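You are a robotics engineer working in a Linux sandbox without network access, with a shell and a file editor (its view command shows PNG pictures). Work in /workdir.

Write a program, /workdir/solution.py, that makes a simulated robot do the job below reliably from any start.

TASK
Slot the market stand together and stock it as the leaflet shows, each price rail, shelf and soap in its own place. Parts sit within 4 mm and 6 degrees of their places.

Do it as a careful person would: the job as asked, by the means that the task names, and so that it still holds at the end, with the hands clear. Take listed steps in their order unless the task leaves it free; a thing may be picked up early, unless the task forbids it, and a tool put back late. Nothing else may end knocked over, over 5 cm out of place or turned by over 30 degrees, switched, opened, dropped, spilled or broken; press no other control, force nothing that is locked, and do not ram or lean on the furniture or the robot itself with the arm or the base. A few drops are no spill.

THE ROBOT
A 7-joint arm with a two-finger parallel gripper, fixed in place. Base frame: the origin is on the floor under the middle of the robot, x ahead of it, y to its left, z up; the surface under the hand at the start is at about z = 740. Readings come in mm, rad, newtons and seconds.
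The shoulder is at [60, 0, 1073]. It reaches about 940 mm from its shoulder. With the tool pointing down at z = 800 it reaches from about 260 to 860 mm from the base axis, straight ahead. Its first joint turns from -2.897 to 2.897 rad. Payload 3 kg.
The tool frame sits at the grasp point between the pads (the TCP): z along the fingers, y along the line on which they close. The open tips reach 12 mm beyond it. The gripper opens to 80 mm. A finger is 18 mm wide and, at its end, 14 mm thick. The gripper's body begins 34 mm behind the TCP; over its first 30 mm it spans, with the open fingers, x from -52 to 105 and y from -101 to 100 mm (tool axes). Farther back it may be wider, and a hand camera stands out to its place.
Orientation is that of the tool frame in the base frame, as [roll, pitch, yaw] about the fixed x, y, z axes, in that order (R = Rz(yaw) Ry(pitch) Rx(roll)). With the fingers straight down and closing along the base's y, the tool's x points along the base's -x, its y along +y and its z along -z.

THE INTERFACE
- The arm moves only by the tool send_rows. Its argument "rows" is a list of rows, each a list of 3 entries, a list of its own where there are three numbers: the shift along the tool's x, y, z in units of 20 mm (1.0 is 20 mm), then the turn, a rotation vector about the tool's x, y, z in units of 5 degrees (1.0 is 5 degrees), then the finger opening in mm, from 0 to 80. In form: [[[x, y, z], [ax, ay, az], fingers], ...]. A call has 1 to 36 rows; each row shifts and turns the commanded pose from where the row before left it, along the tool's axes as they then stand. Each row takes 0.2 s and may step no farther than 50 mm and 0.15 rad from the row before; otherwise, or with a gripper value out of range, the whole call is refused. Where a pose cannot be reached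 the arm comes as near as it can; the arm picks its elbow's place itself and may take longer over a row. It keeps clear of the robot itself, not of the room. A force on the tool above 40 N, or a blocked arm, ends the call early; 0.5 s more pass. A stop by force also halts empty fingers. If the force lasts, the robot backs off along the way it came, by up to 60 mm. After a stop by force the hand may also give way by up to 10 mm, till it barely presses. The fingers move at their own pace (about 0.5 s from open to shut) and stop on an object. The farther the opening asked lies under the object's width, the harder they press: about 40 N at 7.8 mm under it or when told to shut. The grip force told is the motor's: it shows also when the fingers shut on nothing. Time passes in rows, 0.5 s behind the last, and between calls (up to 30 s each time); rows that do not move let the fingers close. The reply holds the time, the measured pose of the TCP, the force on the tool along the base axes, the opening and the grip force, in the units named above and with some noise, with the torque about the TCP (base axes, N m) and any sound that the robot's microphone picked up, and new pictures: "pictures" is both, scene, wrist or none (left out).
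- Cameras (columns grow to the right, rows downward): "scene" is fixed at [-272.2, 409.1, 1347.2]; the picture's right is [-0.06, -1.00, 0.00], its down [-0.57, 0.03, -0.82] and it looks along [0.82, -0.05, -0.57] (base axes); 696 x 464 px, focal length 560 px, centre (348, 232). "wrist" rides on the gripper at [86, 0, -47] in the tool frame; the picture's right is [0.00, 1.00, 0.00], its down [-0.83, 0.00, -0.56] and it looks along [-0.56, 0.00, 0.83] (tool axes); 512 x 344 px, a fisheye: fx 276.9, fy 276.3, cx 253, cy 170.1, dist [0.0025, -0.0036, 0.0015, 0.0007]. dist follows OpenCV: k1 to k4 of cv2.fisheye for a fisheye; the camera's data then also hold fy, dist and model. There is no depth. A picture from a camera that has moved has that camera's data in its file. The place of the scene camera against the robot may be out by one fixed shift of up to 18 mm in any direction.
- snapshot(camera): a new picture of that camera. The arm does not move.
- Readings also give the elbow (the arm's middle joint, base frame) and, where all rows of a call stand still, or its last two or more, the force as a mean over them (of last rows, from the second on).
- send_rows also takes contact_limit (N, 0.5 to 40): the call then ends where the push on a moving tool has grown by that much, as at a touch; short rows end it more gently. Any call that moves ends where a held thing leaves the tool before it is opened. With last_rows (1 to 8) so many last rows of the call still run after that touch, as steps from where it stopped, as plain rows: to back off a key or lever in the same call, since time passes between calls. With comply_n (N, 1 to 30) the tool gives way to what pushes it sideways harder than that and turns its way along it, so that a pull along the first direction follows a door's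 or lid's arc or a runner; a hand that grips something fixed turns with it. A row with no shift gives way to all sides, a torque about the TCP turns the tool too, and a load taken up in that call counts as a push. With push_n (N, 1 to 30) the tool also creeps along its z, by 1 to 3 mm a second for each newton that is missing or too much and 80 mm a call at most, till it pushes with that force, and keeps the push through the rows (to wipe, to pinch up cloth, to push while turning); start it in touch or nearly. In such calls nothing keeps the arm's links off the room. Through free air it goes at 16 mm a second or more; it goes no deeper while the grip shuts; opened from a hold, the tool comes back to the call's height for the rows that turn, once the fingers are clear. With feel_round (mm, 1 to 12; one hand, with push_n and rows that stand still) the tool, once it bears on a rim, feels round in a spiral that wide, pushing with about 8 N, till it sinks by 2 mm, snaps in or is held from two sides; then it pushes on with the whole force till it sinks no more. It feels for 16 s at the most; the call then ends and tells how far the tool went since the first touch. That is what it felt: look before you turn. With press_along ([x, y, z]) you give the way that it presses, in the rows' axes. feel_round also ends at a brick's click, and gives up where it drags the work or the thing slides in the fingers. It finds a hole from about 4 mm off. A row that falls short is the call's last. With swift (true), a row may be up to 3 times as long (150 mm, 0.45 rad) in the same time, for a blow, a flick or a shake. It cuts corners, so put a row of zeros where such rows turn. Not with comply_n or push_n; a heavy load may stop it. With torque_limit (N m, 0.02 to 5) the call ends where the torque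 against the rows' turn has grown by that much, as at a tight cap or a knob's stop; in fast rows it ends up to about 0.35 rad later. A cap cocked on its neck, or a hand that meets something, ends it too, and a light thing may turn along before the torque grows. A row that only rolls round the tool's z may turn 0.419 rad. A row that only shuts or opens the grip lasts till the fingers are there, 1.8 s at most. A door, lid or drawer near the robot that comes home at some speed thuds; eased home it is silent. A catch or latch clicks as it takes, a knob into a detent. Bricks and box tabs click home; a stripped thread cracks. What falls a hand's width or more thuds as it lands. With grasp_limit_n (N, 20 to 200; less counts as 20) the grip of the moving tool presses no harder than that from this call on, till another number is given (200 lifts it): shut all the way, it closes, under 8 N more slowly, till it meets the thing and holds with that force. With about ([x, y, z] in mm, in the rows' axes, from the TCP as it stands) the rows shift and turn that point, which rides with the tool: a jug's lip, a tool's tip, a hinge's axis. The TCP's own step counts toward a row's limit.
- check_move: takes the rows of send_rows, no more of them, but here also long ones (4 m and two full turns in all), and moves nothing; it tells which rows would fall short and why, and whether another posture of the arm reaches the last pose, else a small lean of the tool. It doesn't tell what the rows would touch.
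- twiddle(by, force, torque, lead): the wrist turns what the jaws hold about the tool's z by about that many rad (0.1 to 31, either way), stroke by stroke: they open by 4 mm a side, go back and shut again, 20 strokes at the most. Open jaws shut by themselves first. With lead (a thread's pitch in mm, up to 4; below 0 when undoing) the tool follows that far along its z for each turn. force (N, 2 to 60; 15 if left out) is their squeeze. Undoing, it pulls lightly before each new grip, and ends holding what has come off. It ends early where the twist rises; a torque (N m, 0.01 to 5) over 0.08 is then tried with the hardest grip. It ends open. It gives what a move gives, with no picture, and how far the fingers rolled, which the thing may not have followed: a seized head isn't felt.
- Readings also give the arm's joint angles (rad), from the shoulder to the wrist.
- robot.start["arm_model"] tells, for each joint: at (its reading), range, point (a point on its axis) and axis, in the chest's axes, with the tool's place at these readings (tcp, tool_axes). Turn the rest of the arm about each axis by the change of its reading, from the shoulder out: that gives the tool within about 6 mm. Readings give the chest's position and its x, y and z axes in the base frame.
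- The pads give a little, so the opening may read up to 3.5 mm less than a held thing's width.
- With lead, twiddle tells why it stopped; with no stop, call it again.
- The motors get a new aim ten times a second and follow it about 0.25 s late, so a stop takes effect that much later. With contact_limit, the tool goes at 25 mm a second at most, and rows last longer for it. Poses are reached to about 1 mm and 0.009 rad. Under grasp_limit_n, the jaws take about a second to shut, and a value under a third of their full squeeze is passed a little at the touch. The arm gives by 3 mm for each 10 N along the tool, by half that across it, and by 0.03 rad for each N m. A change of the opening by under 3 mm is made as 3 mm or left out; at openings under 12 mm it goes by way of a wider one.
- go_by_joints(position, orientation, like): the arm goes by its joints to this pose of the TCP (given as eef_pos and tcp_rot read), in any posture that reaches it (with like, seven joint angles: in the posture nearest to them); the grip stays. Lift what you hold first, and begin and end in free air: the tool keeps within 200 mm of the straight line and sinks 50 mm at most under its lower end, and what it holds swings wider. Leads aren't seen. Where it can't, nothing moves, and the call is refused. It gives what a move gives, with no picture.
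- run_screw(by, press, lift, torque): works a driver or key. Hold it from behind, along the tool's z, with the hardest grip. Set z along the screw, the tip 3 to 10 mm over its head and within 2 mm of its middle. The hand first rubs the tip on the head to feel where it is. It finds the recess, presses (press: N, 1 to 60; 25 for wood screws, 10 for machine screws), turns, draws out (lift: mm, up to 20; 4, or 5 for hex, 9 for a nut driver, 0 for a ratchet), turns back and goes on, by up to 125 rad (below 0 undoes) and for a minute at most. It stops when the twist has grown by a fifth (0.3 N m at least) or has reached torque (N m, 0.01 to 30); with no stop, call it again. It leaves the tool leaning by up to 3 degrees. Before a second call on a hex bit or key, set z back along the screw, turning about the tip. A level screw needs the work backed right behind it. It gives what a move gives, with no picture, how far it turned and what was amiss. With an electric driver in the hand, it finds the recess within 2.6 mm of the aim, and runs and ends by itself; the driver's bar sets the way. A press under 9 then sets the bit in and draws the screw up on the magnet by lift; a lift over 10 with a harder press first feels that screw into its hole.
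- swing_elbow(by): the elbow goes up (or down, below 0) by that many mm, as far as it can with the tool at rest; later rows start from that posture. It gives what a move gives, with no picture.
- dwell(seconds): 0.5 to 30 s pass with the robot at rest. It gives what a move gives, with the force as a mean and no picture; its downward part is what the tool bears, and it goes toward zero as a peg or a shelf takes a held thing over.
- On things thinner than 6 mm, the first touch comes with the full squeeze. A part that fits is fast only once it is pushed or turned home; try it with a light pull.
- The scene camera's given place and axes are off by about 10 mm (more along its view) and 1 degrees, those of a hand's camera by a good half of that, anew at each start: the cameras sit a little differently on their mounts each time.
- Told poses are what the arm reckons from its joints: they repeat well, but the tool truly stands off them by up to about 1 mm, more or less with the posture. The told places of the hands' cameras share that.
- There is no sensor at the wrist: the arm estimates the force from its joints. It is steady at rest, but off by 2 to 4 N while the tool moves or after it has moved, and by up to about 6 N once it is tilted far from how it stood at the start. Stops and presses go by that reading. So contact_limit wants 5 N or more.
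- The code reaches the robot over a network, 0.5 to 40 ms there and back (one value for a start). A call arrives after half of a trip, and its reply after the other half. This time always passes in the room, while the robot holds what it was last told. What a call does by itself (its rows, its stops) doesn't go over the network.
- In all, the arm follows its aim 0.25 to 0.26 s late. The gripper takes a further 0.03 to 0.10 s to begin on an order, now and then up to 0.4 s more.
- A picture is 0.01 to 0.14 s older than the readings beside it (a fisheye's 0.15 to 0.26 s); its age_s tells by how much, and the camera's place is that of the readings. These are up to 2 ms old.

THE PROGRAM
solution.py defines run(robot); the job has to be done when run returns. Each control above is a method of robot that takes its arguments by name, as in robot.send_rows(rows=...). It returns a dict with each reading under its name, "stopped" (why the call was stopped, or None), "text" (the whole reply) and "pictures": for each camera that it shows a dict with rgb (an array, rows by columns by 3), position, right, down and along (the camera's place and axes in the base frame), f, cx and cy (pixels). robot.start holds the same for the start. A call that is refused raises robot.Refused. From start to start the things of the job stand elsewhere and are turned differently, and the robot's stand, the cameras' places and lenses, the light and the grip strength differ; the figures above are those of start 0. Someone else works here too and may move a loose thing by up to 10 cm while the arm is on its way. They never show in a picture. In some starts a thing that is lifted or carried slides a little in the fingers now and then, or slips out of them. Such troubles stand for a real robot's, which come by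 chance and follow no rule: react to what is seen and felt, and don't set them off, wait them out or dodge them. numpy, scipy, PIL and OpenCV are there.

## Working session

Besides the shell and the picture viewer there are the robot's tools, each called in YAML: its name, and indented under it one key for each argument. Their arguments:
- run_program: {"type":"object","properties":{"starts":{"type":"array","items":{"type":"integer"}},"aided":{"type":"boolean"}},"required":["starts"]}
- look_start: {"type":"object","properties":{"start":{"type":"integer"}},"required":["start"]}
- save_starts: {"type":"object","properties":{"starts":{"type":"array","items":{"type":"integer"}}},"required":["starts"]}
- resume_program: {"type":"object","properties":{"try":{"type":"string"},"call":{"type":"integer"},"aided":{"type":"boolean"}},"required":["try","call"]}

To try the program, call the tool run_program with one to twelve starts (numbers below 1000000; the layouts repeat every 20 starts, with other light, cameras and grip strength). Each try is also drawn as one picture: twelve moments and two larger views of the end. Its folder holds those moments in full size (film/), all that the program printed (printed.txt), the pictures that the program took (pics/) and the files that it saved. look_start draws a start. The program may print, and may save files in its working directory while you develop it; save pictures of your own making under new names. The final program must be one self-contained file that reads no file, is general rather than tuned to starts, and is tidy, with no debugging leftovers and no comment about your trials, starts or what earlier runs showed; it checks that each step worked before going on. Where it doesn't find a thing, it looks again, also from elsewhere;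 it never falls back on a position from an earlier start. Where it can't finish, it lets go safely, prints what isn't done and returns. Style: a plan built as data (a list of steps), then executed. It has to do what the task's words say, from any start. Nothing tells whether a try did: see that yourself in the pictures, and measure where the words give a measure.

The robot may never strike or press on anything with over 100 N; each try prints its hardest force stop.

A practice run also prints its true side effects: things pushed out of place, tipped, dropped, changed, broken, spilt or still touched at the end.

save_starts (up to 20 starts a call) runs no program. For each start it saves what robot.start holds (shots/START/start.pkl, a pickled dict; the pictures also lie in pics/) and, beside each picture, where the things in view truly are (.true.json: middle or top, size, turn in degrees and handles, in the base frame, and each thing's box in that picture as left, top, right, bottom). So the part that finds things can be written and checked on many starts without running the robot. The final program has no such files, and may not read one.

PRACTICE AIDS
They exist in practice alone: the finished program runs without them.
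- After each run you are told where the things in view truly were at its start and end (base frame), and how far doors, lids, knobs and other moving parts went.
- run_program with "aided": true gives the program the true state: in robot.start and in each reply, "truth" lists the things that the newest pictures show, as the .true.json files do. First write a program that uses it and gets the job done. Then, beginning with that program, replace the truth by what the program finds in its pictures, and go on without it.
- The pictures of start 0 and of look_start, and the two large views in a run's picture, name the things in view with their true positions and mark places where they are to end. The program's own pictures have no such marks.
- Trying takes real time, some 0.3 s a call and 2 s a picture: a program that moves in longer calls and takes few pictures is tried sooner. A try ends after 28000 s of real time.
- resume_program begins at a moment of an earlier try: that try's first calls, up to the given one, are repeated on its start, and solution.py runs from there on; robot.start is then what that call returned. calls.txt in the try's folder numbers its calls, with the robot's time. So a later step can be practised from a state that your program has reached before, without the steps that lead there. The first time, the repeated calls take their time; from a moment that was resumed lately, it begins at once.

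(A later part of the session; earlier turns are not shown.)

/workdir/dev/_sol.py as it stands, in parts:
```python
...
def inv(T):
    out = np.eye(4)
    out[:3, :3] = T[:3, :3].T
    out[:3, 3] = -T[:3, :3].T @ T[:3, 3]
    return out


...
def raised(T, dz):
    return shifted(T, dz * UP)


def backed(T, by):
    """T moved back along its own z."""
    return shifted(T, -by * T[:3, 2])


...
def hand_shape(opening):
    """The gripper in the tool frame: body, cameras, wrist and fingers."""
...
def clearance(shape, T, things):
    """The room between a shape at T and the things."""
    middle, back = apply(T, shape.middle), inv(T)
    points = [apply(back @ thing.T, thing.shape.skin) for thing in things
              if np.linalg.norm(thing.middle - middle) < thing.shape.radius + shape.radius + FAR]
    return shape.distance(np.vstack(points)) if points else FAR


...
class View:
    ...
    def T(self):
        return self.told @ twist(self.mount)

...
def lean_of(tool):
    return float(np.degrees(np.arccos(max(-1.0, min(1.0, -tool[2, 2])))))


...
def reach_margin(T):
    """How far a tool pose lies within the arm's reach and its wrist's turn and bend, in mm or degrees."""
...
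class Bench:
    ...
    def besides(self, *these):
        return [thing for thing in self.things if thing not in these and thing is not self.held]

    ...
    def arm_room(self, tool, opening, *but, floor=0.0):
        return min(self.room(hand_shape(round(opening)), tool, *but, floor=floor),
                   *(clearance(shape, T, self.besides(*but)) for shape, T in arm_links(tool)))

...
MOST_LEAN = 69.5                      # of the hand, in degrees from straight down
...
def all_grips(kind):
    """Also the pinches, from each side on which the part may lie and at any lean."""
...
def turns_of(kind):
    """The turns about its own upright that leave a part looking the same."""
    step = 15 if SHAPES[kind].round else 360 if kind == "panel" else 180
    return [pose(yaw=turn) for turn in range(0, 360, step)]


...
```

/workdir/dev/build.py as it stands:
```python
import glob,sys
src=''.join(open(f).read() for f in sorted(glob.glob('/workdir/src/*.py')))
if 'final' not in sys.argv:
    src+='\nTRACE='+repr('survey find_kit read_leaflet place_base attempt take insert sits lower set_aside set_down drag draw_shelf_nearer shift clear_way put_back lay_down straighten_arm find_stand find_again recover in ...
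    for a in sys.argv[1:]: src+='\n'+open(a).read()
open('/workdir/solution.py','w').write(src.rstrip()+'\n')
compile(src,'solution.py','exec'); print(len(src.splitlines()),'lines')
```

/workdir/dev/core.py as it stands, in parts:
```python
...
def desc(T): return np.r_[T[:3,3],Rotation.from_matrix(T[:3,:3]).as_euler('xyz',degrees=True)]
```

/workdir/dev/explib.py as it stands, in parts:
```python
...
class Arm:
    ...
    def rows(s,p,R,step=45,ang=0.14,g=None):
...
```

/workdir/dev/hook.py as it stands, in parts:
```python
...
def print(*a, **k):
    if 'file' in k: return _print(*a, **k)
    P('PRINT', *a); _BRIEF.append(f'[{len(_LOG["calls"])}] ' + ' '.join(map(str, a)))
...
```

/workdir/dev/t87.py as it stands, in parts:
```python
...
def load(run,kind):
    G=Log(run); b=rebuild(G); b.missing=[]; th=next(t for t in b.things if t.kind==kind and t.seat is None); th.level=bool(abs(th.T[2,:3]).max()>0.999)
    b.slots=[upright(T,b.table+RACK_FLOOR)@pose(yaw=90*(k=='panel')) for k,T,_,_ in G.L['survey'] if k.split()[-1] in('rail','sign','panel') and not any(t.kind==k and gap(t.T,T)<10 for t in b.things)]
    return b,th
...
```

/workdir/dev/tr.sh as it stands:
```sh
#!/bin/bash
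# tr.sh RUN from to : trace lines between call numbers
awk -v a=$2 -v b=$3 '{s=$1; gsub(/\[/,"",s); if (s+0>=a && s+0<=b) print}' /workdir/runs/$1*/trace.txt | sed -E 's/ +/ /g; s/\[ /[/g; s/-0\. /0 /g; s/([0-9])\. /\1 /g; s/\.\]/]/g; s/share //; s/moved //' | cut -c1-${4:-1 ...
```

```bash
cd /workdir; python dev/build.py final; cp solution.py dev/final_e42.py; for s in 1010 1025 1032; do echo == $s; cat runs/039_start$s/printed.txt | cut -c1-200 | tail -n 30; done; cat dev/tq.sh; cat dev/t87.py
```

```text
2337 lines
== 1010
[132] The panel doesn't sit right.
[353] tin shelf: it has slipped out of the fingers
[394] tin shelf: the tin shelf can't be reached
[415] tin shelf: the tin shelf can't be reached
[434] tin shelf: the tin shelf can't be reached
[453] tin shelf: the tin shelf can't be reached
[551] Not done: tin shelf (lowest tabs), soap shelf (middle tabs), candle shelf (top tabs), sign (posts), candle (pocket 1 of the top shelf), candle (pocket 2 of the top shelf), green soap (pocket 1 o
done 5/17 calls 551 pics 124 real 1639s cpu 383s mem 918
== 1025
[127] tin rail: it has slipped out of the fingers
[288] tin shelf: it has slipped out of the fingers
[329] tin shelf: the tin shelf can't be reached
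[348] tin shelf: the tin shelf can't be reached
[367] tin shelf: the tin shelf can't be reached
[386] tin shelf: the tin shelf can't be reached
[484] Not done: tin shelf (lowest tabs), soap shelf (middle tabs), candle shelf (top tabs), sign (posts), candle (pocket 1 of the top shelf), candle (pocket 2 of the top shelf), green soap (pocket 1 o
done 5/17 calls 484 pics 113 real 1675s cpu 430s mem 1164
== 1032
[50] panel: it has slipped out of the fingers
[176] tin rail: it has slipped out of the fingers
[430] candle shelf: it has slipped out of the fingers
[518] sign: the fingers missed the sign
[548] sign: the sign isn't where it was
[869] tin: the tin has shifted in the fingers
[1240] Not done: tin (pocket 3 of the lowest shelf)
done 16/17 calls 1240 pics 252 real 2646s cpu 534s mem 933
#!/bin/bash
# condensed trace
/workdir/dev/tr.sh $1 $2 $3 ${4:-150} | grep -v "fit#.*stand\|straighten_arm\|-> shift False\|-> clear_way False\|shift .* [0-9] grips\|-> sits True\|-> lower True\|-> shift True" | awk '{if ($3 ~ /^fit#/ && prev ~ /^fit#/ && $1==p1) next; prev=$3; p1=$1; $2=""; print}'
from state import *
import time
def load(run,kind):
    G=Log(run); b=rebuild(G); b.missing=[]; th=next(t for t in b.things if t.kind==kind and t.seat is None); th.level=bool(abs(th.T[2,:3]).max()>0.999)
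    b.slots=[upright(T,b.table+RACK_FLOOR)@pose(yaw=90*(k=='panel')) for k,T,_,_ in G.L['survey'] if k.split()[-1] in('rail','sign','panel') and not any(t.kind==k and gap(t.T,T)<10 for t in b.things)]
    return b,th
if __name__=='__main__':
  for a in sys.argv[1:]:
    run,kind=a.split(':'); b,th=load(run,kind.replace('_',' ')); t0=time.time()
    P=Place(b,th,th.T); gs=all_grips(th.kind); print(a,len(gs),len(b.slots))
    ok=[g for g in gs if P.way(g)[0]<np.inf]
    for g in ok: print('  ',round(g.cost+P.way(g)[0]),g.width,desc(g.T).round(),'lean',round(lean_of(P.way(g)[1]@g.T)))
    later,seat=b.in_its_turn(th)
    spots=[Place(b,th,T,spare=1.5,tip=tip_for(th,T)) for T in b.free_spots(th)]
    good=[s for s in spots if ok and link(P,s,ok)]
    print('  spots',len(spots),'reached',len(good),[desc(s.T).round().astype(int).tolist() for s in good[:8]],round(time.time()-t0))
```

```bash
cd /workdir/dev; ./tq.sh 039_start1010 335 396 170 | head -n 60; ls ../runs/039_start1010 ../runs/039_start1010/film; sed -n 1,30p show.py
```

```text
[335  sits candle rail [v61]
[335  attempt tin shelf
[335  take tin shelf 9.2 grip[0 -21 18 0 0 180] [790.2 278 754.3 0 0 -96.2]->[694.1 -13 796.2 0 0 -92.9]
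[340  fit#59 tin shelf [v62] 0.99 n 304 [0 -0.2 0.1 0 0 0 ]
[343  fit#60 tin shelf [v62,v63] 0.98 n 561 [0 -0.2 0.1 0 0 0 ]
[345  feel free end-goal [-0.2 0 -0.6] F [1.0, 0.4, -0.3]
[351  grip (0, 200) -> 6.2 24.3 F [-1.7, 1.6, 0.3]
[352  insert tin shelf [0 -65 56 0 0 0]
[353  !! stopped in row 19: the held thing left the tool; the commanded pose is now the measured one | stopped in row 19: the held thing left the tool; the commanded
[353  PRINT tin shelf: it has slipped out of the fingers
[353  recover
[356  find_again tin shelf
[367  fit#61 tin shelf [v64,v65,v66] 0.99 n 1080 [0 0 0 0.6 0 0 ]
[376  fit#64 tin shelf [v67,v68,v69] 0.98 n 1070 [0 0 0 0.1 0 0 ]
[376  attempt tin shelf
[376  clear_way tin shelf [694.1 -13 796.2 0 0 -92.9] 2 grips
[376  shift tin shelf 200 grips
[376  clear_way tin shelf [694.1 -13 796.2 0 0 -92.9] 200 grips
[376  find_again tin shelf
[385  fit#67 tin shelf [v70,v71,v72] 0.99 n 1081 [0 0 0 0.3 0 0 ]
[394  fit#70 tin shelf [v73,v74,v75] 0.98 n 1071 [0 0 0 -0.1 0 0 ]
[394  PRINT tin shelf: the tin shelf can't be reached
[394  recover
[395  attempt tin shelf
[395  clear_way tin shelf [694.1 -13 796.2 0 0 -92.9] 2 grips
[395  shift tin shelf 200 grips
[395  clear_way tin shelf [694.1 -13 796.2 0 0 -92.9] 200 grips
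[395  find_again tin shelf
../runs/039_start1010:
calls.txt
film
film.png
log.pkl
pics
printed.txt
shots.pkl
solution.py
trace.txt

../runs/039_start1010/film:
00_0s.png
01_53s.png
02_116s.png
03_166s.png
04_241s.png
05_318s.png
06_399s.png
07_468s.png
08_587s.png
09_732s.png
10_880s.png
11_1034s.png
"""python dev/show.py RUN [fN | vN | fN:x0,y0,x1,y1]... -> v/show.png   (fN/gN: first/last view's overlay of fit N; vN: plain view)"""
import sys,glob,pickle
sys.path.insert(0,'/workdir/dev')
from core import *
class Log:
    def __init__(s,run):
        s.dir=sorted(glob.glob(f'/workdir/runs/{run}*'))[0]; s.L=pickle.load(open(s.dir+'/log.pkl','rb')); s.mount=s.L['mount']; s._v={}
    def shot(s,shot):
        if 'at' not in shot: return shot
        with open(s.dir+'/shots.pkl','rb') as f: f.seek(shot['at']); return pickle.load(f)
    def view(s,n):
        if n not in s._v:
            shot,tool,op,call=s.L['views'][n]; shot=s.shot(shot); w=shot.get('model')=='fisheye'; v=View(shot,s.mount if w else s.L['scene_mount'],tool,op); classify(v,s.L['tint'] if w else table_tint([v])); v.n=n; s._v[n]=v
        return s._v[n]
    def fit(s,n):
        f=s.L['fits'][n]
        shape=SHAPES[f['name']] if f['name']!='stand' else Shape(f['shape'][0],f['shape'][1].astype(float))
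        views=[s.view(i).from_tool() if f['hand'] else s.view(i) for i in f['views']]
        others=[Thing(k,Shape(b,np.zeros((0,6,3))),T) for k,T,b in f['others']]
        return f,shape,views,others
if __name__=='__main__':
    G=Log(sys.argv[1]); ims=[]; cols=2; sc=2
    for a in sys.argv[2:]:
        if a.startswith('c='): cols=int(a[2:]); continue
        if a.startswith('s='): sc=int(a[2:]); continue
        crop=None
        if ':' in a: a,c=a.split(':'); crop=[int(x) for x in c.split(',')]
        if a[0]=='v': im=overlay(G.view(int(a[1:])),[],sc=sc,crop=crop)
        else:
            f,shape,views,others=G.fit(int(a[1:])); im=overlay(views[0 if a[0]=='f' else -1],[(shape,f['T'],others)],sc=sc,crop=crop)
```

```bash
cd /workdir; cat src/e_arm.py; sed -n 1,140p src/f_bench.py
```

```text
# ---------------------------------------------------------------- the arm

SHOULDER = np.array([60.0, 0.0, 1073.0])
DOWN = pose(pitch=180)
CAMERA_AT, CAMERA_DIP = np.array([86.0, 0.0, -47.0]), 55.8
FINGER_TIP, UPPER_ARM, FOREARM = 12.0, 327.0, 393.0
FOREARM_SHAPE = Shape([(-52, -52, -52), (52, 52, 330)], NO_EDGES)
LINE_OF_SIGHT = Shape([[(30, -8, -28), (52, 8, -12)], [(52, -8, -42), (75, 8, -26)]], NO_EDGES)
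WRIST_SHAPE = Shape([[(-5, -60, -35), (165, 165, 35)], [(15, -40, -55), (145, 145, 55)]], NO_EDGES)


def hand_pose(point, heading, lean=0.0):
    """The tool at a point, its camera facing along `heading`, its body leaning to the camera's side."""
    return pose(*point, yaw=heading, pitch=-lean) @ DOWN


def lean_of(tool):
    return float(np.degrees(np.arccos(max(-1.0, min(1.0, -tool[2, 2])))))


def bearing_of(point):
    return float(np.degrees(np.arctan2(point[1] - SHOULDER[1], point[0] - SHOULDER[0])))


def toward_robot(T, step=90):
    """A thing's pose, turned by steps until its y axis points most nearly away from the robot."""
    return T @ pose(yaw=step * np.round(wrap(bearing_of(T[:3, 3]) - 90 - yaw_of(T)) / step))


def wrist_of(T):
    """For a tool pose, the middle of the wrist and the wrist's turn."""
    x, y, _ = (SHOULDER - T[:3, 3]) @ T[:3, :3]
    turn = np.arctan2(y, x)
    return apply(T, (88 * np.cos(turn), 88 * np.sin(turn), -207)), np.degrees(turn)


def forearm_slope(wrist):
    """How steeply the forearm rises from the wrist to the elbow, in degrees."""
    stretch = np.linalg.norm(wrist - SHOULDER)
    bend = np.arccos(np.clip((stretch ** 2 + FOREARM ** 2 - UPPER_ARM ** 2) / (2 * stretch * FOREARM), -1, 1))
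    return np.degrees(bend + np.arcsin((SHOULDER[2] - wrist[2]) / stretch))


def arm_links(T):
    """For a tool pose, the shapes and poses of the forearm and of the wrist, which bulges to the left."""
    wrist, turn = wrist_of(T)
    return [(FOREARM_SHAPE, pose(*wrist, bearing_of(wrist), forearm_slope(wrist) - 90)),
            (WRIST_SHAPE, T @ pose(0, 0, -207, turn))]


def reach_margin(T):
    """How far a tool pose lies within the arm's reach and its wrist's turn and bend, in mm or degrees."""
    wrist, turn = wrist_of(T)
    stretch = np.linalg.norm(wrist - SHOULDER)
    outward = np.degrees(np.arctan2(T[:2, 2] @ unit((wrist - SHOULDER)[:2]), -T[2, 2]))
    bend = 78 - forearm_slope(wrist) - outward
    return float(min(715 - stretch, stretch - 235, 152 - abs(wrap(turn - 45)), 2 * (bend + 24)))


def to_polar(T):
    """Radius, bearing and height, the heading against the bearing, pitch and roll."""
    roll, pitch, yaw = Rotation.from_matrix((T @ DOWN)[:3, :3]).as_euler("xyz", degrees=True)
    bearing = bearing_of(T[:3, 3])
    radius = np.linalg.norm((T[:3, 3] - SHOULDER)[:2])
    return np.array([radius, bearing, T[2, 3], wrap(yaw - bearing - 45) + 45, pitch, roll])


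def from_polar(radius, bearing, z, spin, pitch, roll):
    return pose(*SHOULDER[:2], 0, bearing) @ pose(radius, 0, z, spin, pitch, roll) @ DOWN


def within_reach(polar):
    """The same polar pose, drawn in or pushed out for as far as that helps the arm to reach it."""
    def margin(polar):
        return min(3.0, reach_margin(from_polar(*polar)))

    for step in np.outer((-8, 8), np.eye(6)[0]) if margin(polar) < 3 else ():
        while margin(polar + step) > margin(polar) + 0.8:
            polar = polar + step
    return polar


def polar_steps(a, b, step=30.0):
    """Polar poses from one to another, with both ends."""
    change = abs(b - a)
    length = np.linalg.norm([change[0], np.radians(change[1]) * max(a[0], b[0]), change[2]])
    turn = np.linalg.norm([abs(b[1] + b[3] - a[1] - a[3]), change[4], change[5]])
    return np.linspace(a, b, int(max(length / step, turn / (step / 5))) + 2)


def nearest_reached(T):
    return from_polar(*within_reach(to_polar(T)))


class Trouble(Exception):
    """Something didn't go as planned."""


class Arm:
    def __init__(self, robot):
        self.robot, self.reading, self.opening = robot, robot.start, 80.0
        self.least_opening = -np.inf      # below this the fingers have lost what they held

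    @property
    def tool(self):
        return pose(*self.reading["eef_pos"], *np.degrees(self.reading["tcp_rot"])[::-1])

    @property
    def empty(self):
        return self.reading["opening"] < self.least_opening

    def follow(self, poses, pause=0, **limits):
        """Pass through the poses; False if something stopped the arm."""
        poses = [self.tool, *(T for ends in zip([self.tool, *poses], poses) for T in strides(*ends, 45, 8))]
        steps = [untwist(inv(a) @ b) for a, b in zip(poses, poses[1:])] + [np.zeros(6)] * pause
        rows = [[(s[:3] / 20).tolist(), (np.degrees(s[3:]) / 5).tolist(), float(self.opening)] for s in steps]
        for first in range(0, len(rows), 36):
            try:
                self.reading = self.robot.send_rows(rows=rows[first:first + 36], pictures="none", **limits)
            except self.robot.Refused as refusal:
                raise Trouble(f"a move was refused: {refusal}") from refusal
            if self.empty:
                raise Trouble("it has slipped out of the fingers")
            if self.reading["stopped"]:
                return False
        if rows and "push_n" not in limits and gap(self.tool, poses[-1]) > 12:
            raise Trouble("the arm fell short")
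        return True

    @property
    def twisted(self):
        """Whether the elbow or the wrist has wandered to one side."""
        return max(abs(self.reading["joint angles"][2]), abs(self.reading["joint angles"][4]) / 1.5) > 0.7

    def untwist_at(self, goal):
        """Go to a pose in free air with the elbow up and the wrist straight."""
        like = [float(np.radians(bearing_of(goal[:3, 3]))), 0.0, 0.0, 2.1, 0.0, 1.0, 0.0]
        place, angles = goal[:3, 3].tolist(), Rotation.from_matrix(goal[:3, :3]).as_euler("xyz").tolist()
        with suppress(self.robot.Refused):
            self.reading = self.robot.go_by_joints(position=place, orientation=angles, like=like)

    def line(self, goal, step=25.0, pause=1, **limits):
        return self.follow(strides(self.tool, goal, step, 6), pause, **limits)

    def settle(self, goal):
        """Go to a pose nearby and take up what the joints leave over; False if something is in the way."""
        for _ in range(4):
            if gap(self.tool, goal) < 0.25 and turn_between(self.tool, goal) < 0.1:
                break
            if not self.line(goal, 5.0, contact_limit=12.0):
                return False
        return True

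    def feel(self, goal, step=2.0, force=8.0):
        """Go slowly until something is touched; True if nothing was."""
        return self.line(goal, step, 0, contact_limit=force)

    def feel_round(self):
        """Press down gently and circle until what is held sinks in."""
        self.follow([], 3, push_n=12, feel_round=4, press_along=(-UP @ self.tool[:3, :3]).tolist())

    def rise(self, height, step=12.0):
        return self.line(nearest_reached(raised(self.tool, height)), step)

    def back_off(self, distance):
        return self.line(nearest_reached(backed(self.tool, distance)), 12.0)

    def grip(self, opening, force=200.0):
        """Move the fingers; gives the opening that they reach."""
        self.opening, self.least_opening = opening, -np.inf
        self.follow([], 1, grasp_limit_n=force)
        self.follow([], 3)
        return self.reading["opening"]


# ---------------------------------------------------------------- the table and what stands on it

TABLE = 740.0
REST_HEIGHT = {"panel": RACK_FLOOR, "rail": RACK_FLOOR, "sign": RACK_FLOOR, "shelf": 14.0, "leaflet": 45.0}
GOODS = ("candle", "soap", "tin")
LEAST_SCORE = {"base": 1.0, "shelf": 0.7, "rail": 0.55, "sign": 0.55}
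KIT = ["panel pair", "sign", *(f"{ware} rail" for ware in POCKETS), "candle shelf", "soap shelf", "tin shelf",
       *(f"{colour} soap" for colour in SOAPS), *["candle"] * 2, *["tin"] * 3]
RESTING = spread_of(4, 4, 0.3, 0.1, 0.1, 4)
LEANING = spread_of(4, 4, 3, 3, 3, 4)
ASTRAY = spread_of(14, 14, 0, 0, 0, 4)
SLOT_RACK = Shape([(-120, -15, 0), (120, 15, 12)], NO_EDGES)
BAR_RACK = Shape([[(-76, -40, 0), (-64, 40, 13)], [(-64, -10, 0), (64, 10, 4)], [(64, -40, 0), (76, 40, 13)]], NO_EDGES)
RACKS = {"pair": Shape([(-48, -100, 0), (48, 100, 20)], NO_EDGES), "rail": SLOT_RACK, "sign": SLOT_RACK,
         "shelf": BAR_RACK}


class Bench:
    """What is known of the table, and the looks and moves that rest on that."""

    def __init__(self, robot):
        self.robot, self.arm = robot, Arm(robot)
        self.mount, self.scene_mount, self.table = np.zeros(6), np.zeros(6), TABLE
        self.tint = self.outline = self.base = self.panel_rack = None
        self.things, self.missing = [], list(KIT)
        self.slots = []                               # emptied ones of the racks, each with its x along it
        self.aim, self.shunned = None, []             # the tool pose now aimed at, and those that brought trouble
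        self.close_views = {}                         # of the thing that has just been found again
        self.held = self.hold = self.grasp = None     # the thing in the hand, its pose in the tool frame, the grip

    def besides(self, *these):
        return [thing for thing in self.things if thing not in these and thing is not self.held]

    def on_table(self, spots, margin=-25.0):
        return (spots @ self.outline.equations[:, :2].T + self.outline.equations[:, 2]).max(-1) < -margin

    def floor_in(self, view):
        """True in the pixels that look past the table."""
        pixels = np.moveaxis(np.indices(view.rgb.shape[:2])[::-1], 0, -1)
        return ~self.on_table(view.on_level(pixels, self.table)[..., :2], 0)

    def room(self, shape, T, *but, floor=0.0):
        """The room between a shape at T and the table or anything on it."""
        return min(shape.lowest(T) - self.table - floor, clearance(shape, T, self.besides(*but)))

    def arm_room(self, tool, opening, *but, floor=0.0):
        return min(self.room(hand_shape(round(opening)), tool, *but, floor=floor),
                   *(clearance(shape, T, self.besides(*but)) for shape, T in arm_links(tool)))

    def hand_room(self, tool, floor=0.0):
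        """The room round the arm and what it holds, with the tool at that pose."""
        room = self.arm_room(tool, self.arm.reading["opening"], floor=floor)
        return min(room, self.room(self.held.shape, tool @ self.hold, floor=floor)) if self.held else room

    def goods_top(self):
        """The height of the tallest of the goods that are still on the table."""
        kinds = [*self.missing, *(thing.kind for thing in self.besides() if thing.seat is None)]
        return max((SHAPES[kind].high[2] for kind in kinds if kind.split()[-1] in GOODS), default=0.0)

    def grip_depth(self):
        """How far the held part can slide before it leaves the fingers."""
        return FINGER_TIP - apply(self.hold, self.held.shape.skin)[:, 2].min() if self.held else 0.0

    def clear_height(self, polar, need, floor):
        """The least height, from that of a polar pose up, at which the hand has the room that it needs."""
        for z in polar[2] + np.arange(0, 330, 10):
            if self.hand_room(from_polar(*within_reach(np.r_[polar[:2], z, polar[3:]])), floor) >= need:
                break
        return z

    def travel(self, goal):
        """Go to a tool pose round the robot, as low as keeps clear of everything, also of moved goods.

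        A shelf first comes straight toward the robot, so that it needn't be lifted over the posts.
        """
        a, b = to_polar(self.arm.tool), to_polar(goal)
        start = np.r_[a[:2], b[2], a[3:]]
        way = polar_steps(start, b)
        if self.held and self.held.family == "shelf" and a[0] > b[0] + 30:
            corner = np.r_[b[0], start[1:]]
            way = np.vstack([polar_steps(start, corner)[:-1], polar_steps(corner, b)])
        way[:, 2] = min(a[2], b[2]) if self.held else np.linspace(a[2], b[2], len(way))
        ramp, floor = 6 * np.arange(len(way)) - 1, self.goods_top() * (gap(self.arm.tool, goal) > 90)
        needs = np.minimum(self.hand_room(self.arm.tool) + ramp, self.hand_room(goal) + ramp[::-1])
        needs = needs.clip(max=np.clip(self.grip_depth(), 18, 28))
        z = np.r_[a[2], [self.clear_height(polar, need, floor) for polar, need in zip(way[1:-1], needs[1:])], b[2]]
        z = np.minimum(np.maximum.accumulate(z), np.maximum.accumulate(z[::-1])[::-1])
        way[:, 2] = maximum_filter1d(z, 3)
        corners = [a, *map(within_reach, [way[0], *way, way[-1]]), b]
        path = [from_polar(*within_reach(polar))
                for ends in zip(corners, corners[1:]) for polar in polar_steps(*ends, 33)[1:]]
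        limits = {"contact_limit": 20.0} if self.held and self.grasp.least < 0 else {}      # a pinch is unsure
        if not self.arm.follow([*path[:-1], goal, goal], **limits):
            raise Trouble(f"the arm was {self.arm.reading['stopped']}")

    def straighten_arm(self):
        """Bring a wandered elbow back, at a place where this barely moves the hand."""
        if self.arm.twisted:
            goal = from_polar(490, to_polar(self.arm.tool)[1], TABLE + 390, 0, 0, 0)
            with suppress(Trouble):
                self.travel(goal)
            self.arm.untwist_at(goal)

    def scene(self, shot=None):
        view = View(shot or self.robot.snapshot(camera="scene")["pictures"]["scene"], self.scene_mount, self.arm.tool)
        classify(view, table_tint([view]))
        return view

    def picture(self):
        self.arm.follow([], 2)
        shot = self.robot.snapshot(camera="wrist")["pictures"]["wrist"]
        view = View(shot, self.mount, self.arm.tool, self.arm.reading["opening"])
        if self.tint is not None:
            classify(view, self.tint)
        return view

    def open_view(self):
        if self.arm.opening < 80 and not self.held:
            self.arm.grip(80)
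        return self.picture()

    def look_at(self, point, turn=0.0, dip=65.0, distance=280.0):
        """Take a picture of a point, from the robot's side or `turn` degrees round from it."""
        for flatter, farther, share in sorted(itertools.product((0, 10, -10, 20), (0, 50, 110), (1, 0.5, 0)),
                                              key=lambda c: abs(c[0]) * 4 + c[1] - 150 * c[2]):
            heading = bearing_of(point) + turn * share
            T = hand_pose((0, 0, 0), heading, CAMERA_DIP - dip + flatter)
            eye = apply(pose(*point, heading, dip - flatter), (-distance - farther, 0, 0))
            T = shifted(T, eye - apply(T, CAMERA_AT))
            if reach_margin(T) > 0 and self.hand_room(T) > 20:
                self.travel(T)
                break
        return self.open_view()

    def look_down(self, radius, bearing):
        """A picture from high above the table."""
        self.travel(from_polar(*within_reach(np.array([radius, bearing, TABLE + 350, 0, 14, 0]))))
        return self.open_view()

    def rest(self, kind):
```

```bash
cd /workdir/dev; python show.py 039_start1010 s=1 c=3 v67 v68 v69 v64 v65 v66; python - <<'E'
from t87 import *
for run in ('039_start1010','039_start1025'):
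    b,th=load(run,'tin shelf'); print(run,desc(th.T).round(1),th.level, 'base',desc(b.base.T).round(1)); print(' in base', desc(inv(b.base.T)@th.T).round(1))
    for t in b.things: print('   ',t.kind,desc(t.T).round(0),t.seat is not None)
E
```

```text
039_start1010 [707.5 -14.7 821.8 -44.7   0.   87. ] False base [759.  -16.3 740.2   0.    0.  -92.9]
 in base [  1.  -51.5  81.6 -44.7   0.  179.9]
    base [759. -16. 740.   0.   0. -93.] True
    rack [ 807. -260.  740.    0.    0.  -69.] False
    panel [764.  80. 745.   0.   0. -93.] True
    panel [ 754. -112.  745.    0.    0.  -93.] True
    rack [ 644. -297.  740.    0.    0.   86.] False
    sign [ 835. -250.  760.    0.    0.   21.] False
    rack [ 578. -292.  740.    0.    0.  -94.] False
    tin rail [678. -12. 762.   0.   0.  87.] True
    rack [ 611. -295.  740.    0.    0.  -94.] False
    soap rail [730. -15. 802.   0.   0.  87.] True
    rack [ 545. -290.  740.    0.    0.   86.] False
    candle rail [782. -18. 842.   0.   0.  87.] True
    rack [710. 286. 740.   0.   0. -96.] False
    candle shelf [710. 286. 754.   0.   0. -96.] False
    rack [870. 270. 740.   0.   0.  84.] False
    soap shelf [870. 270. 754.   0.  -0. -96.] False
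    rack [790. 278. 740.   0.   0.  84.] False
    tin shelf [707. -15. 822. -45.   0.  87.] False
    green soap [525.  64. 740.  -0.  -0. -68.] False
    pink soap [595. 243. 740.   0.  -0. -72.] False
    blue soap [576. 175. 740.  -0.   0. -77.] False
    candle [ 559.  -47.  740.    0.    0. -179.] False
    candle [605.  83. 740.   0.  -0.  -0.] False
    tin [535. 250. 740.  -0.  -0.   0.] False
    tin [557. 383. 740.   0.  -0.   0.] False
    tin [614. 310. 740.   0.  -0.  -0.] False
    leaflet [ 986.  119.  786.   60.    1. -100.] False
039_start1025 [342.8 452.2 758.3  46.    0.  -45.1] False base [531.6 411.3 740.5   0.    0.  -46.4]
 in base [-159.9 -108.5   17.8   46.     0.     1.3]
    base [532. 411. 740.   0.   0. -46.] True
    rack [722. 263. 740.   0.   0. -47.] False
    panel [598. 342. 746.   0.   0. -46.] True
    panel [465. 481. 746.   0.   0. -46.] True
    rack [664. 118. 740.   0.   0. 127.] False
    sign [753. 116. 747.  93.   0.  87.] False
    rack [611.  78. 740.   0.   0. -53.] False
    tin rail [473. 355. 762.   0.   0. 134.] True
    rack [637.  98. 740.   0.   0. -53.] False
    soap rail [511. 391. 802.   0.   0. 134.] True
    rack [585.  58. 740.   0.   0. -53.] False
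    candle rail [548. 427. 843.   0.   0. 134.] True
    rack [280. 556. 740.   0.   0. 136.] False
    candle shelf [280. 557. 754.   0.   0. -43.] False
    rack [390. 672. 740.   0.   0. 136.] False
    soap shelf [390. 672. 755.   0.   0. -44.] False
    rack [335. 614. 740.   0.   0. -44.] False
    tin shelf [343. 452. 758.  46.   0. -45.] False
    green soap [182. 524. 740.   0.  -0. -41.] False
    pink soap [289. 449. 740.  -0.  -0. -25.] False
    blue soap [268. 360. 740.   0.   0.   1.] False
    candle [410. 221. 740.   0.  -0.   0.] False
    candle [480. 252. 740.   0.  -0.   0.] False
    tin [187. 423. 741.  -0.   0.  -0.] False
    tin [140. 558. 740.   0.   0.   0.] False
    tin [138. 472. 741.   0.   0.  -0.] False
    leaflet [776. 615. 785.  60.  -1. -39.] False
```

View /workdir/v/show.png

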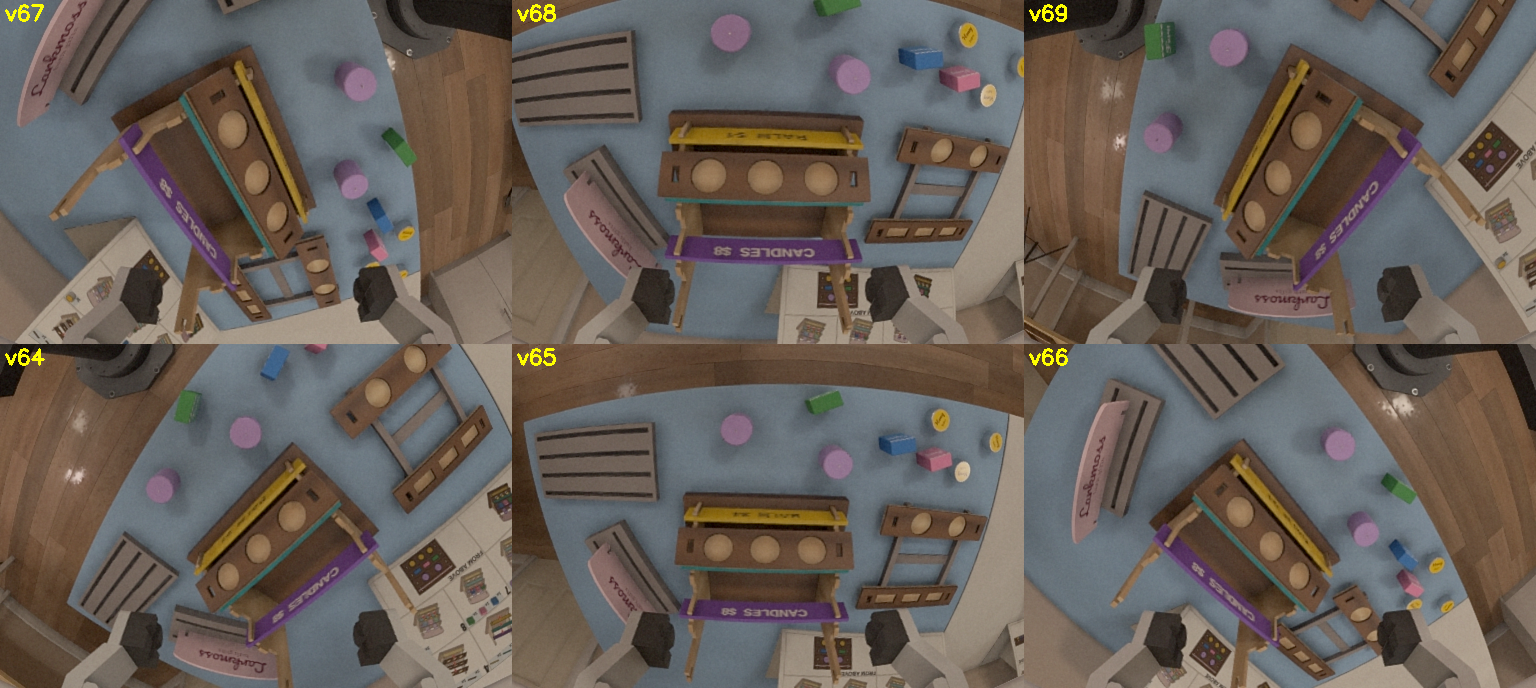

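```bash
cd /workdir/dev; cat > t90.py <<'E'
"""why grips fail: t90.py RUN:kind"""
from t87 import *
def why(b,th,tool,g):
    if lean_of(tool)>MOST_LEAN: return None
    reach=min(reach_margin(n) for n in (tool,raised(tool,35),backed(tool,32)))
    rooms=[]
    for near in (*(raised(tool, by) for by in (0, 6, 20, 40)), backed(tool, 20), raised(backed(tool, 20), 25)):
        rooms.append(b.arm_room(near,g.opening,th,floor=-3))
    worst=min(b.besides(th),key=lambda o:clearance(hand_shape(round(g.opening)),tool,[o]))
    return reach,np.array(rooms),worst.kind,b.arm_room(tool,g.width,th,floor=-3)
if __name__=='__main__':
  for a in sys.argv[1:]:
    run,kind=a.split(':'); b,th=load(run,kind.replace('_',' ')); rows=[]
    for g in all_grips(th.kind):
        for turn in turns_of(th.kind):
            tool=th.T@turn@g.T; w=why(b,th,tool,g)
            if w: rows.append((min(w[0],0)/3+min(w[1].min(),w[3]),g,tool,w))
    print(a)
    for s,g,tool,w in sorted(rows,key=lambda r:-r[0])[:12]:
        print('  ',round(s,1),g.width,desc(g.T).round(),'lean',round(lean_of(tool)),'reach',round(w[0]),w[1].round(1),w[2],round(w[3],1))
E
python t90.py 039_start1010:tin_shelf 039_start1025:tin_shelf; python t87.py 039_start1010:tin_shelf 039_start1025:tin_shelf | cut -c1-300; ./tq.sh 039_start1025 285 330 120 | grep fit#; ./tq.sh 039_start1032 835 960 170 | head -n 70
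```

```text
039_start1010:tin_shelf
   6.3 8.3 [  0. -21.  18. 180.   0. 180.] lean 45 reach -8 [11.4 16.  23.3 30.  29.9 30. ] soap rail 9.1
   6.3 8.3 [  0. -21.  18. 180.   0.  -0.] lean 45 reach -8 [11.4 16.  23.3 30.  29.9 30. ] soap rail 9.1
   -1.5 50 [ 85.   0.  16. 180.  45.   0.] lean 60 reach 43 [-1.5  1.6 13.9 29.9  6.3 29.3] tin rail 0.0
   -1.5 50 [ 85.   0.  16. 180. -45. 180.] lean 60 reach 43 [-1.5  1.6 13.9 29.9  6.3 29.3] tin rail 0.0
   -1.6 50 [  0.   0.  16. 180. -30.   0.] lean 52 reach 4 [-1.6  1.6 13.9 30.  13.6 30. ] tin rail 0.2
   -1.6 50 [  0.   0.  16. 180. -30. 180.] lean 52 reach 4 [-1.6  1.6 13.9 30.  13.6 30. ] tin rail 0.2
   -2.2 50 [ 85.   0.  16. 180. -30. 180.] lean 52 reach 22 [-2.2  1.2 13.9 29.2  9.1 30. ] candle -2.2
   -2.3 50 [ 45.   0.  16. 180. -30. 180.] lean 52 reach 5 [-2.3  0.6 13.8 30.  13.6 30. ] tin rail -0.1
   -2.3 50 [102.   0.  16. 180.  30.   0.] lean 52 reach 17 [-2.3  1.8 13.8 29.  13.9 30. ] panel -0.0
   -2.3 50 [102.   0.  16. 180. -30. 180.] lean 52 reach 17 [-2.3  1.8 13.8 29.  13.9 30. ] panel -0.0
   -2.4 50 [ 85.   0.  16. 180.  30.   0.] lean 52 reach 13 [-2.4  0.8 13.6 28.9  9.5 30. ] tin rail -0.2
   -2.4 50 [ 85.   0.  16. 180. -30. 180.] lean 52 reach 13 [-2.4  0.8 13.6 28.9  9.5 30. ] tin rail -0.2
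039_start1025:tin_shelf
   -16.6 8 [30. 14.  4. 90.  0. 15.] lean 46 reach 70 [-16.6 -10.6  -7.6   0.1 -13.4   3.8] candle rail -16.6
   -25.6 50 [102.   0.  15. 180.  15.   0.] lean 48 reach -8 [-22.7 -16.7  -7.8   2.8 -11.9  -2.1] tin -22.7
   -25.6 50 [102.   0.  15. 180. -15. 180.] lean 48 reach -8 [-22.7 -16.7  -7.8   2.8 -11.9  -2.1] tin -22.7
   -26.5 50 [102.   0.  15. 180.  23.   0.] lean 50 reach -4 [-25.2 -19.2 -10.2   2.3 -15.1  -2.6] tin -25.2
   -26.8 50 [ 85.   0.  15. 180.  23.   0.] lean 50 reach -5 [-25.2 -19.2  -8.4   2.6 -12.4  -3.8] tin -25.2
   -27.1 50 [ 85.   0.  15. 180.  15.   0.] lean 48 reach -13 [-22.7 -16.7  -8.4   2.6 -12.6  -4.5] tin -22.7
   -27.1 50 [ 85.   0.  15. 180. -15. 180.] lean 48 reach -13 [-22.7 -16.7  -8.4   2.6 -12.6  -4.5] tin -22.7
   -28.0 50 [ 45.   0.  15. 180.  23.   0.] lean 50 reach -8 [-25.2 -19.2 -10.6  -5.2 -14.5  -6.4] tin -25.2
   -28.1 50 [102.   0.  16. 180. -30. 180.] lean 53 reach 35 [-28.1 -22.1 -13.2   0.2 -18.   -6.5] tin -28.1
   -28.1 50 [ 85.   0.  16. 180. -30. 180.] lean 53 reach 28 [-28.1 -22.1 -10.8   0.9 -17.6  -2.3] tin -28.1
   -28.1 50 [ 45.   0.  16. 180. -30. 180.] lean 53 reach 12 [-28.1 -22.1 -13.1  -5.2 -17.5  -8.1] tin -28.1
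   -28.7 50 [102.   0.  16. 180.  30.   0.] lean 53 reach -2 [-28.1 -22.1 -13.2   0.2 -18.   -6.5] tin -28.1
039_start1010:tin_shelf 200 6
  spots 54 reached 0 [] 3
039_start1025:tin_shelf 200 6
  spots 128 reached 0 [] 3
[302  fit#63 tin shelf [v53,v54,v55] 0.94 n 945 [0 0 0 0.2 0 0 ]
[311  fit#66 tin shelf [v56,v57,v58] 0.95 n 922 [0 0 0 0 0 0]
[320  fit#71 tin shelf [v59,v60,v61] 0.95 n 975 [0 0 0 0.2 0 0 ]
[329  fit#74 tin shelf [v62,v63,v64] 0.94 n 947 [0 0 0 -0.1 0 0 ]
[837  feel TOUCH end-goal [0.5 0.4 9.1] F [2.2, -3.0, -0.8]
[838  ROUND [-0.4 -3.3 -5.3] rot 0.0 4s it sank and bears again, or is held from two sides;
[848  sits blue soap [v157]
[848  attempt tin
[848  take tin 6.9 grip[0 0 20 0 -15 90] [94.3 480.7 740.1 0 0 90 ]->[448.6 368 800.5 0 0 -42.7]
[853  fit#172 tin [v158] 0.79 n 44 [0.9 1.5 -0.3 0 0 -3.5]
[856  fit#173 tin [v158,v159] 0.88 n 99 [0.3 0.4 -0.4 0 0 0.1]
[858  feel free end-goal [0.8 -0.2 0.4] F [0.6, -0.3, -2.1]
[864  grip (0, 25) -> 34.5 26.1 F [2.2, -0.6, -1.8]
[865  insert tin [-60 -65 60.4 0 0 0 ]
[869  fit#174 tin HELD [v160,v161] 0.87 n 73 [2.1 0.5 -1 0 -5.5 0 ]
[869  PRINT tin: the tin has shifted in the fingers
[869  recover
[870  put_back
[870  set_down [92.4 481.9 739.4 0 0 101.6]
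[874  fit#176 tin HELD [v162,v163] 0.95 n 78 [-0.9 -1.2 0.6 0 0.7 0 ]
[875  feel free end-goal [-0.2 0.7 0.5] F [1.5, 0.7, -0.7]
[878  fit#177 tin HELD [v164,v165] 0.88 n 72 [0.3 0 -0.1 -0.1 0.1 0 ]
[878  lower [92.4 481.9 739.4 0 0 101.6] 4.0
[883  feel TOUCH end-goal [-0.2 0.5 4.6] F [0.3, 0.8, 0.2]
[888  attempt tin
[888  take tin 7.7 grip[0 0 20 0 -22 90] [279 253.2 740 0 0 75 ]->[448.7 368 800.5 0 0 -42.7]
[893  fit#178 tin [v166] 1.00 n 56 [0.5 0.3 0.1 0 0 0 ]
[896  fit#179 tin [v166,v167] 0.95 n 106 [0 -0.1 0.1 0 0 0 ]
[898  feel free end-goal [-0.3 0.2 0.1] F [2.6, 1.4, -0.9]
[904  grip (0, 25) -> 35.0 25.7 F [2.7, 1.7, -1.1]
[905  insert tin [-60 -65 60.4 0 0 0 ]
[906  !! stopped in row 7: the held thing left the tool; the commanded pose is now the measured one | stopped in row 7: the held thing left the tool; the commanded
[906  PRINT tin: it has slipped out of the fingers
[906  recover
[909  find_again tin
[920  fit#180 tin [v168,v169,v170] 0.90 n 237 [0 0.1 -0.2 0.2 -0.5 17.1]
[929  fit#183 tin [v171,v172,v173] 0.62 n 165 [0 0 0 0 -0.1 -2.6]
[929  attempt tin
[929  take tin 7.8 grip[0 0 20 0 -22 90] [92.8 481.4 739.4 0 0 59.8]->[448.7 368 800.5 0 0 -42.7]
[934  fit#186 tin [v174] 1.00 n 56 [0.4 0.6 0 0 0 0 ]
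[937  fit#187 tin [v174,v175] 0.91 n 102 [0 -0.1 0.1 0 0 0 ]
[939  feel free end-goal [0 0.4 -0.4] F [1.9, 0.0, -1.7]
[945  grip (0, 25) -> 34.8 21.6 F [3.5, -0.1, -0.9]
[946  insert tin [-60 -65 60.4 0 0 0 ]
[950  fit#188 tin HELD [v176,v177] 0.85 n 62 [0.1 0.3 -0.9 0 -1.4 0 ]
[951  feel free end-goal [-0.5 -0.1 0 ] F [1.9, 0.9, -2.7]
[954  fit#190 tin HELD [v178,v179] 0.89 n 65 [-0.3 0 -0.2 0 -0.5 0 ]
[954  lower [448.4 367.9 801 0.1 0 -42.6] 4.0
[959  feel TOUCH end-goal [-0.5 0.2 3.8] F [2.3, 1.0, -0.8]
```

```bash
cd /workdir/dev; ./tq.sh 039_start1032 960 1130 150 | grep -v "feel free\|grip (" | head -n 50; grep -n "TAB\|POCKET" ../src/b_shapes.py | head -n 30
```

```text
[969  sits tin [v180]
[969  attempt tin
[969  take tin 7.8 grip[0 0 20 0 -15 90] [212.9 354.2 740.1 0 0 105 ]->[492.9 327.6 800.5 0 0 -42.7]
[974  fit#194 tin [v181] 0.80 n 45 [0.9 -0.4 0 0 0 0 ]
[977  fit#195 tin [v181,v182] 0.71 n 80 [0.3 0.4 -0.1 0 0 0 ]
[986  insert tin [0 -65 60.4 0 0 0 ]
[990  fit#196 tin HELD [v183,v184] 0.91 n 82 [-0.9 0.6 2.6 0 -0.1 0 ]
[994  fit#198 tin HELD [v185,v186] 0.99 n 89 [-0.7 -0.2 0.8 0 -1.5 0 ]
[994  lower [492 326.9 800.8 0 0 -42.5] 4.0
[999  feel TOUCH end-goal [0.5 -0.3 3.6] F [2.5, -0.4, 0.9]
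[1009  sits tin [v187]
[1009  attempt tin
[1009  clear_way tin [536.6 286.8 800.5 0 0 -42.7] 4 grips
[1009  shift tin 254 grips
[1009  take tin 28.3 grip[0 0 7 180 23 0] [354.2 392.3 761.4 -178.9 -2.1 18.4]->[446.7 184.9 763.3 139 70.1 87.1]
[1020  fit#202 tin [v188,v189,v190] 0.65 n 178 [0.4 -0.5 1.2 -0.3 -1.5 -2.4]
[1023  fit#203 tin [v188,v189,v190,v191] 0.63 n 229 [-0.1 -0.3 0.4 0.4 0 -0.4]
[1033  set_down [446.7 184.9 763.3 139 70.1 87.1]
[1034  PRINT tin: it has slipped out of the fingers
[1034  recover
[1037  find_again tin
[1048  fit#204 tin [v192,v193,v194] 0.81 n 211 [0.3 0.1 -0.4 1.2 0.3 -4.9]
[1057  fit#207 tin [v195,v196,v197] 0.70 n 184 [0 0 0 -0.2 -0.1 3 ]
[1057  attempt tin
[1057  clear_way tin [536.6 286.8 800.5 0 0 -42.7] 4 grips
[1057  shift tin 254 grips
[1057  clear_way tin [536.6 286.8 800.5 0 0 -42.7] 254 grips
[1057  find_again tin
[1068  fit#210 tin [v198,v199,v200] 0.80 n 201 [-0.1 0 0.1 0.3 0.4 -2.8]
[1077  fit#213 tin [v201,v202,v203] 0.66 n 174 [0 0 0 0 0 3.1]
[1077  PRINT tin: the tin can't be reached
[1077  recover
[1078  attempt tin
[1078  clear_way tin [536.6 286.8 800.5 0 0 -42.7] 4 grips
[1078  shift tin 254 grips
[1078  clear_way tin [536.6 286.8 800.5 0 0 -42.7] 254 grips
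[1078  find_again tin
[1087  fit#216 tin [v204,v205,v206] 0.82 n 203 [-0.3 -0.4 0.6 -2.9 1.2 -0.7]
[1096  fit#219 tin [v207,v208,v209] 0.66 n 174 [-0.1 0 0 -0.1 0.2 0.5]
[1096  PRINT tin: the tin can't be reached
[1096  recover
[1097  attempt tin
[1097  clear_way tin [536.6 286.8 800.5 0 0 -42.7] 4 grips
[1097  shift tin 254 grips
[1097  clear_way tin [536.6 286.8 800.5 0 0 -42.7] 254 grips
[1097  find_again tin
[1108  fit#222 tin [v210,v211,v212] 0.82 n 204 [-0.6 -0.3 0.6 -1.9 2.1 4.9]
[1117  fit#225 tin [v213,v214,v215] 0.67 n 177 [0 0 0 0 -0.1 1.3]
[1117  PRINT tin: the tin can't be reached
[1117  recover
8:SLOT_AT, TAB_AT, TAB_HEIGHT, CHAMFER = 9.0, 25.0, 8.0, 1.2
10:SHELF_THICK, POCKET_RIM, POCKET_FLOOR = 9.0, 8.2, 4.4
11:POCKETS = {"tin": (-60.0, 0.0, 60.0), "soap": (-60.0, 0.0, 60.0), "candle": (-42.0, 42.0)}
152:        slot, tab, floor = y + SLOT_AT, y + TAB_AT, z - RAIL_HEIGHT / 2
154:                (tab - 8, z), (tab - 8, z + TAB_HEIGHT), (tab + 8, z + TAB_HEIGHT), (tab + 8, z),
192:               for x in POCKETS[ware]]
196:    seam[:, 0, 2], seam[:, 2], seam[:, 4], seam[:, 5] = POCKET_FLOOR, seam[:, 3], 4 * UP, -5 * UP
198:    edges = [outer, seam, *(prism(p, 2, POCKET_FLOOR, POCKET_RIM, hole=True) for p in pockets)]
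206:    boxes = [[(-115, -25, 0), (115, 25, POCKET_FLOOR)]]
207:    boxes += [[(-115, y0, 0), (115, y1, POCKET_RIM)] for y0, y1 in ((-25, -half), (half, 25))]
208:    boxes += [[(x0, -25, 0), (x1, 25, POCKET_RIM)] for x0, x1 in zip(xs[::2], xs[1::2])]
266:    dots = PLAN_SCALE * np.array([(x, y + TAB_AT, 0) for x in (-54, -48, 48, 54) for y in RISERS])
305:    **{f"{ware} shelf": shelf_shape(ware) for ware in POCKETS},
```

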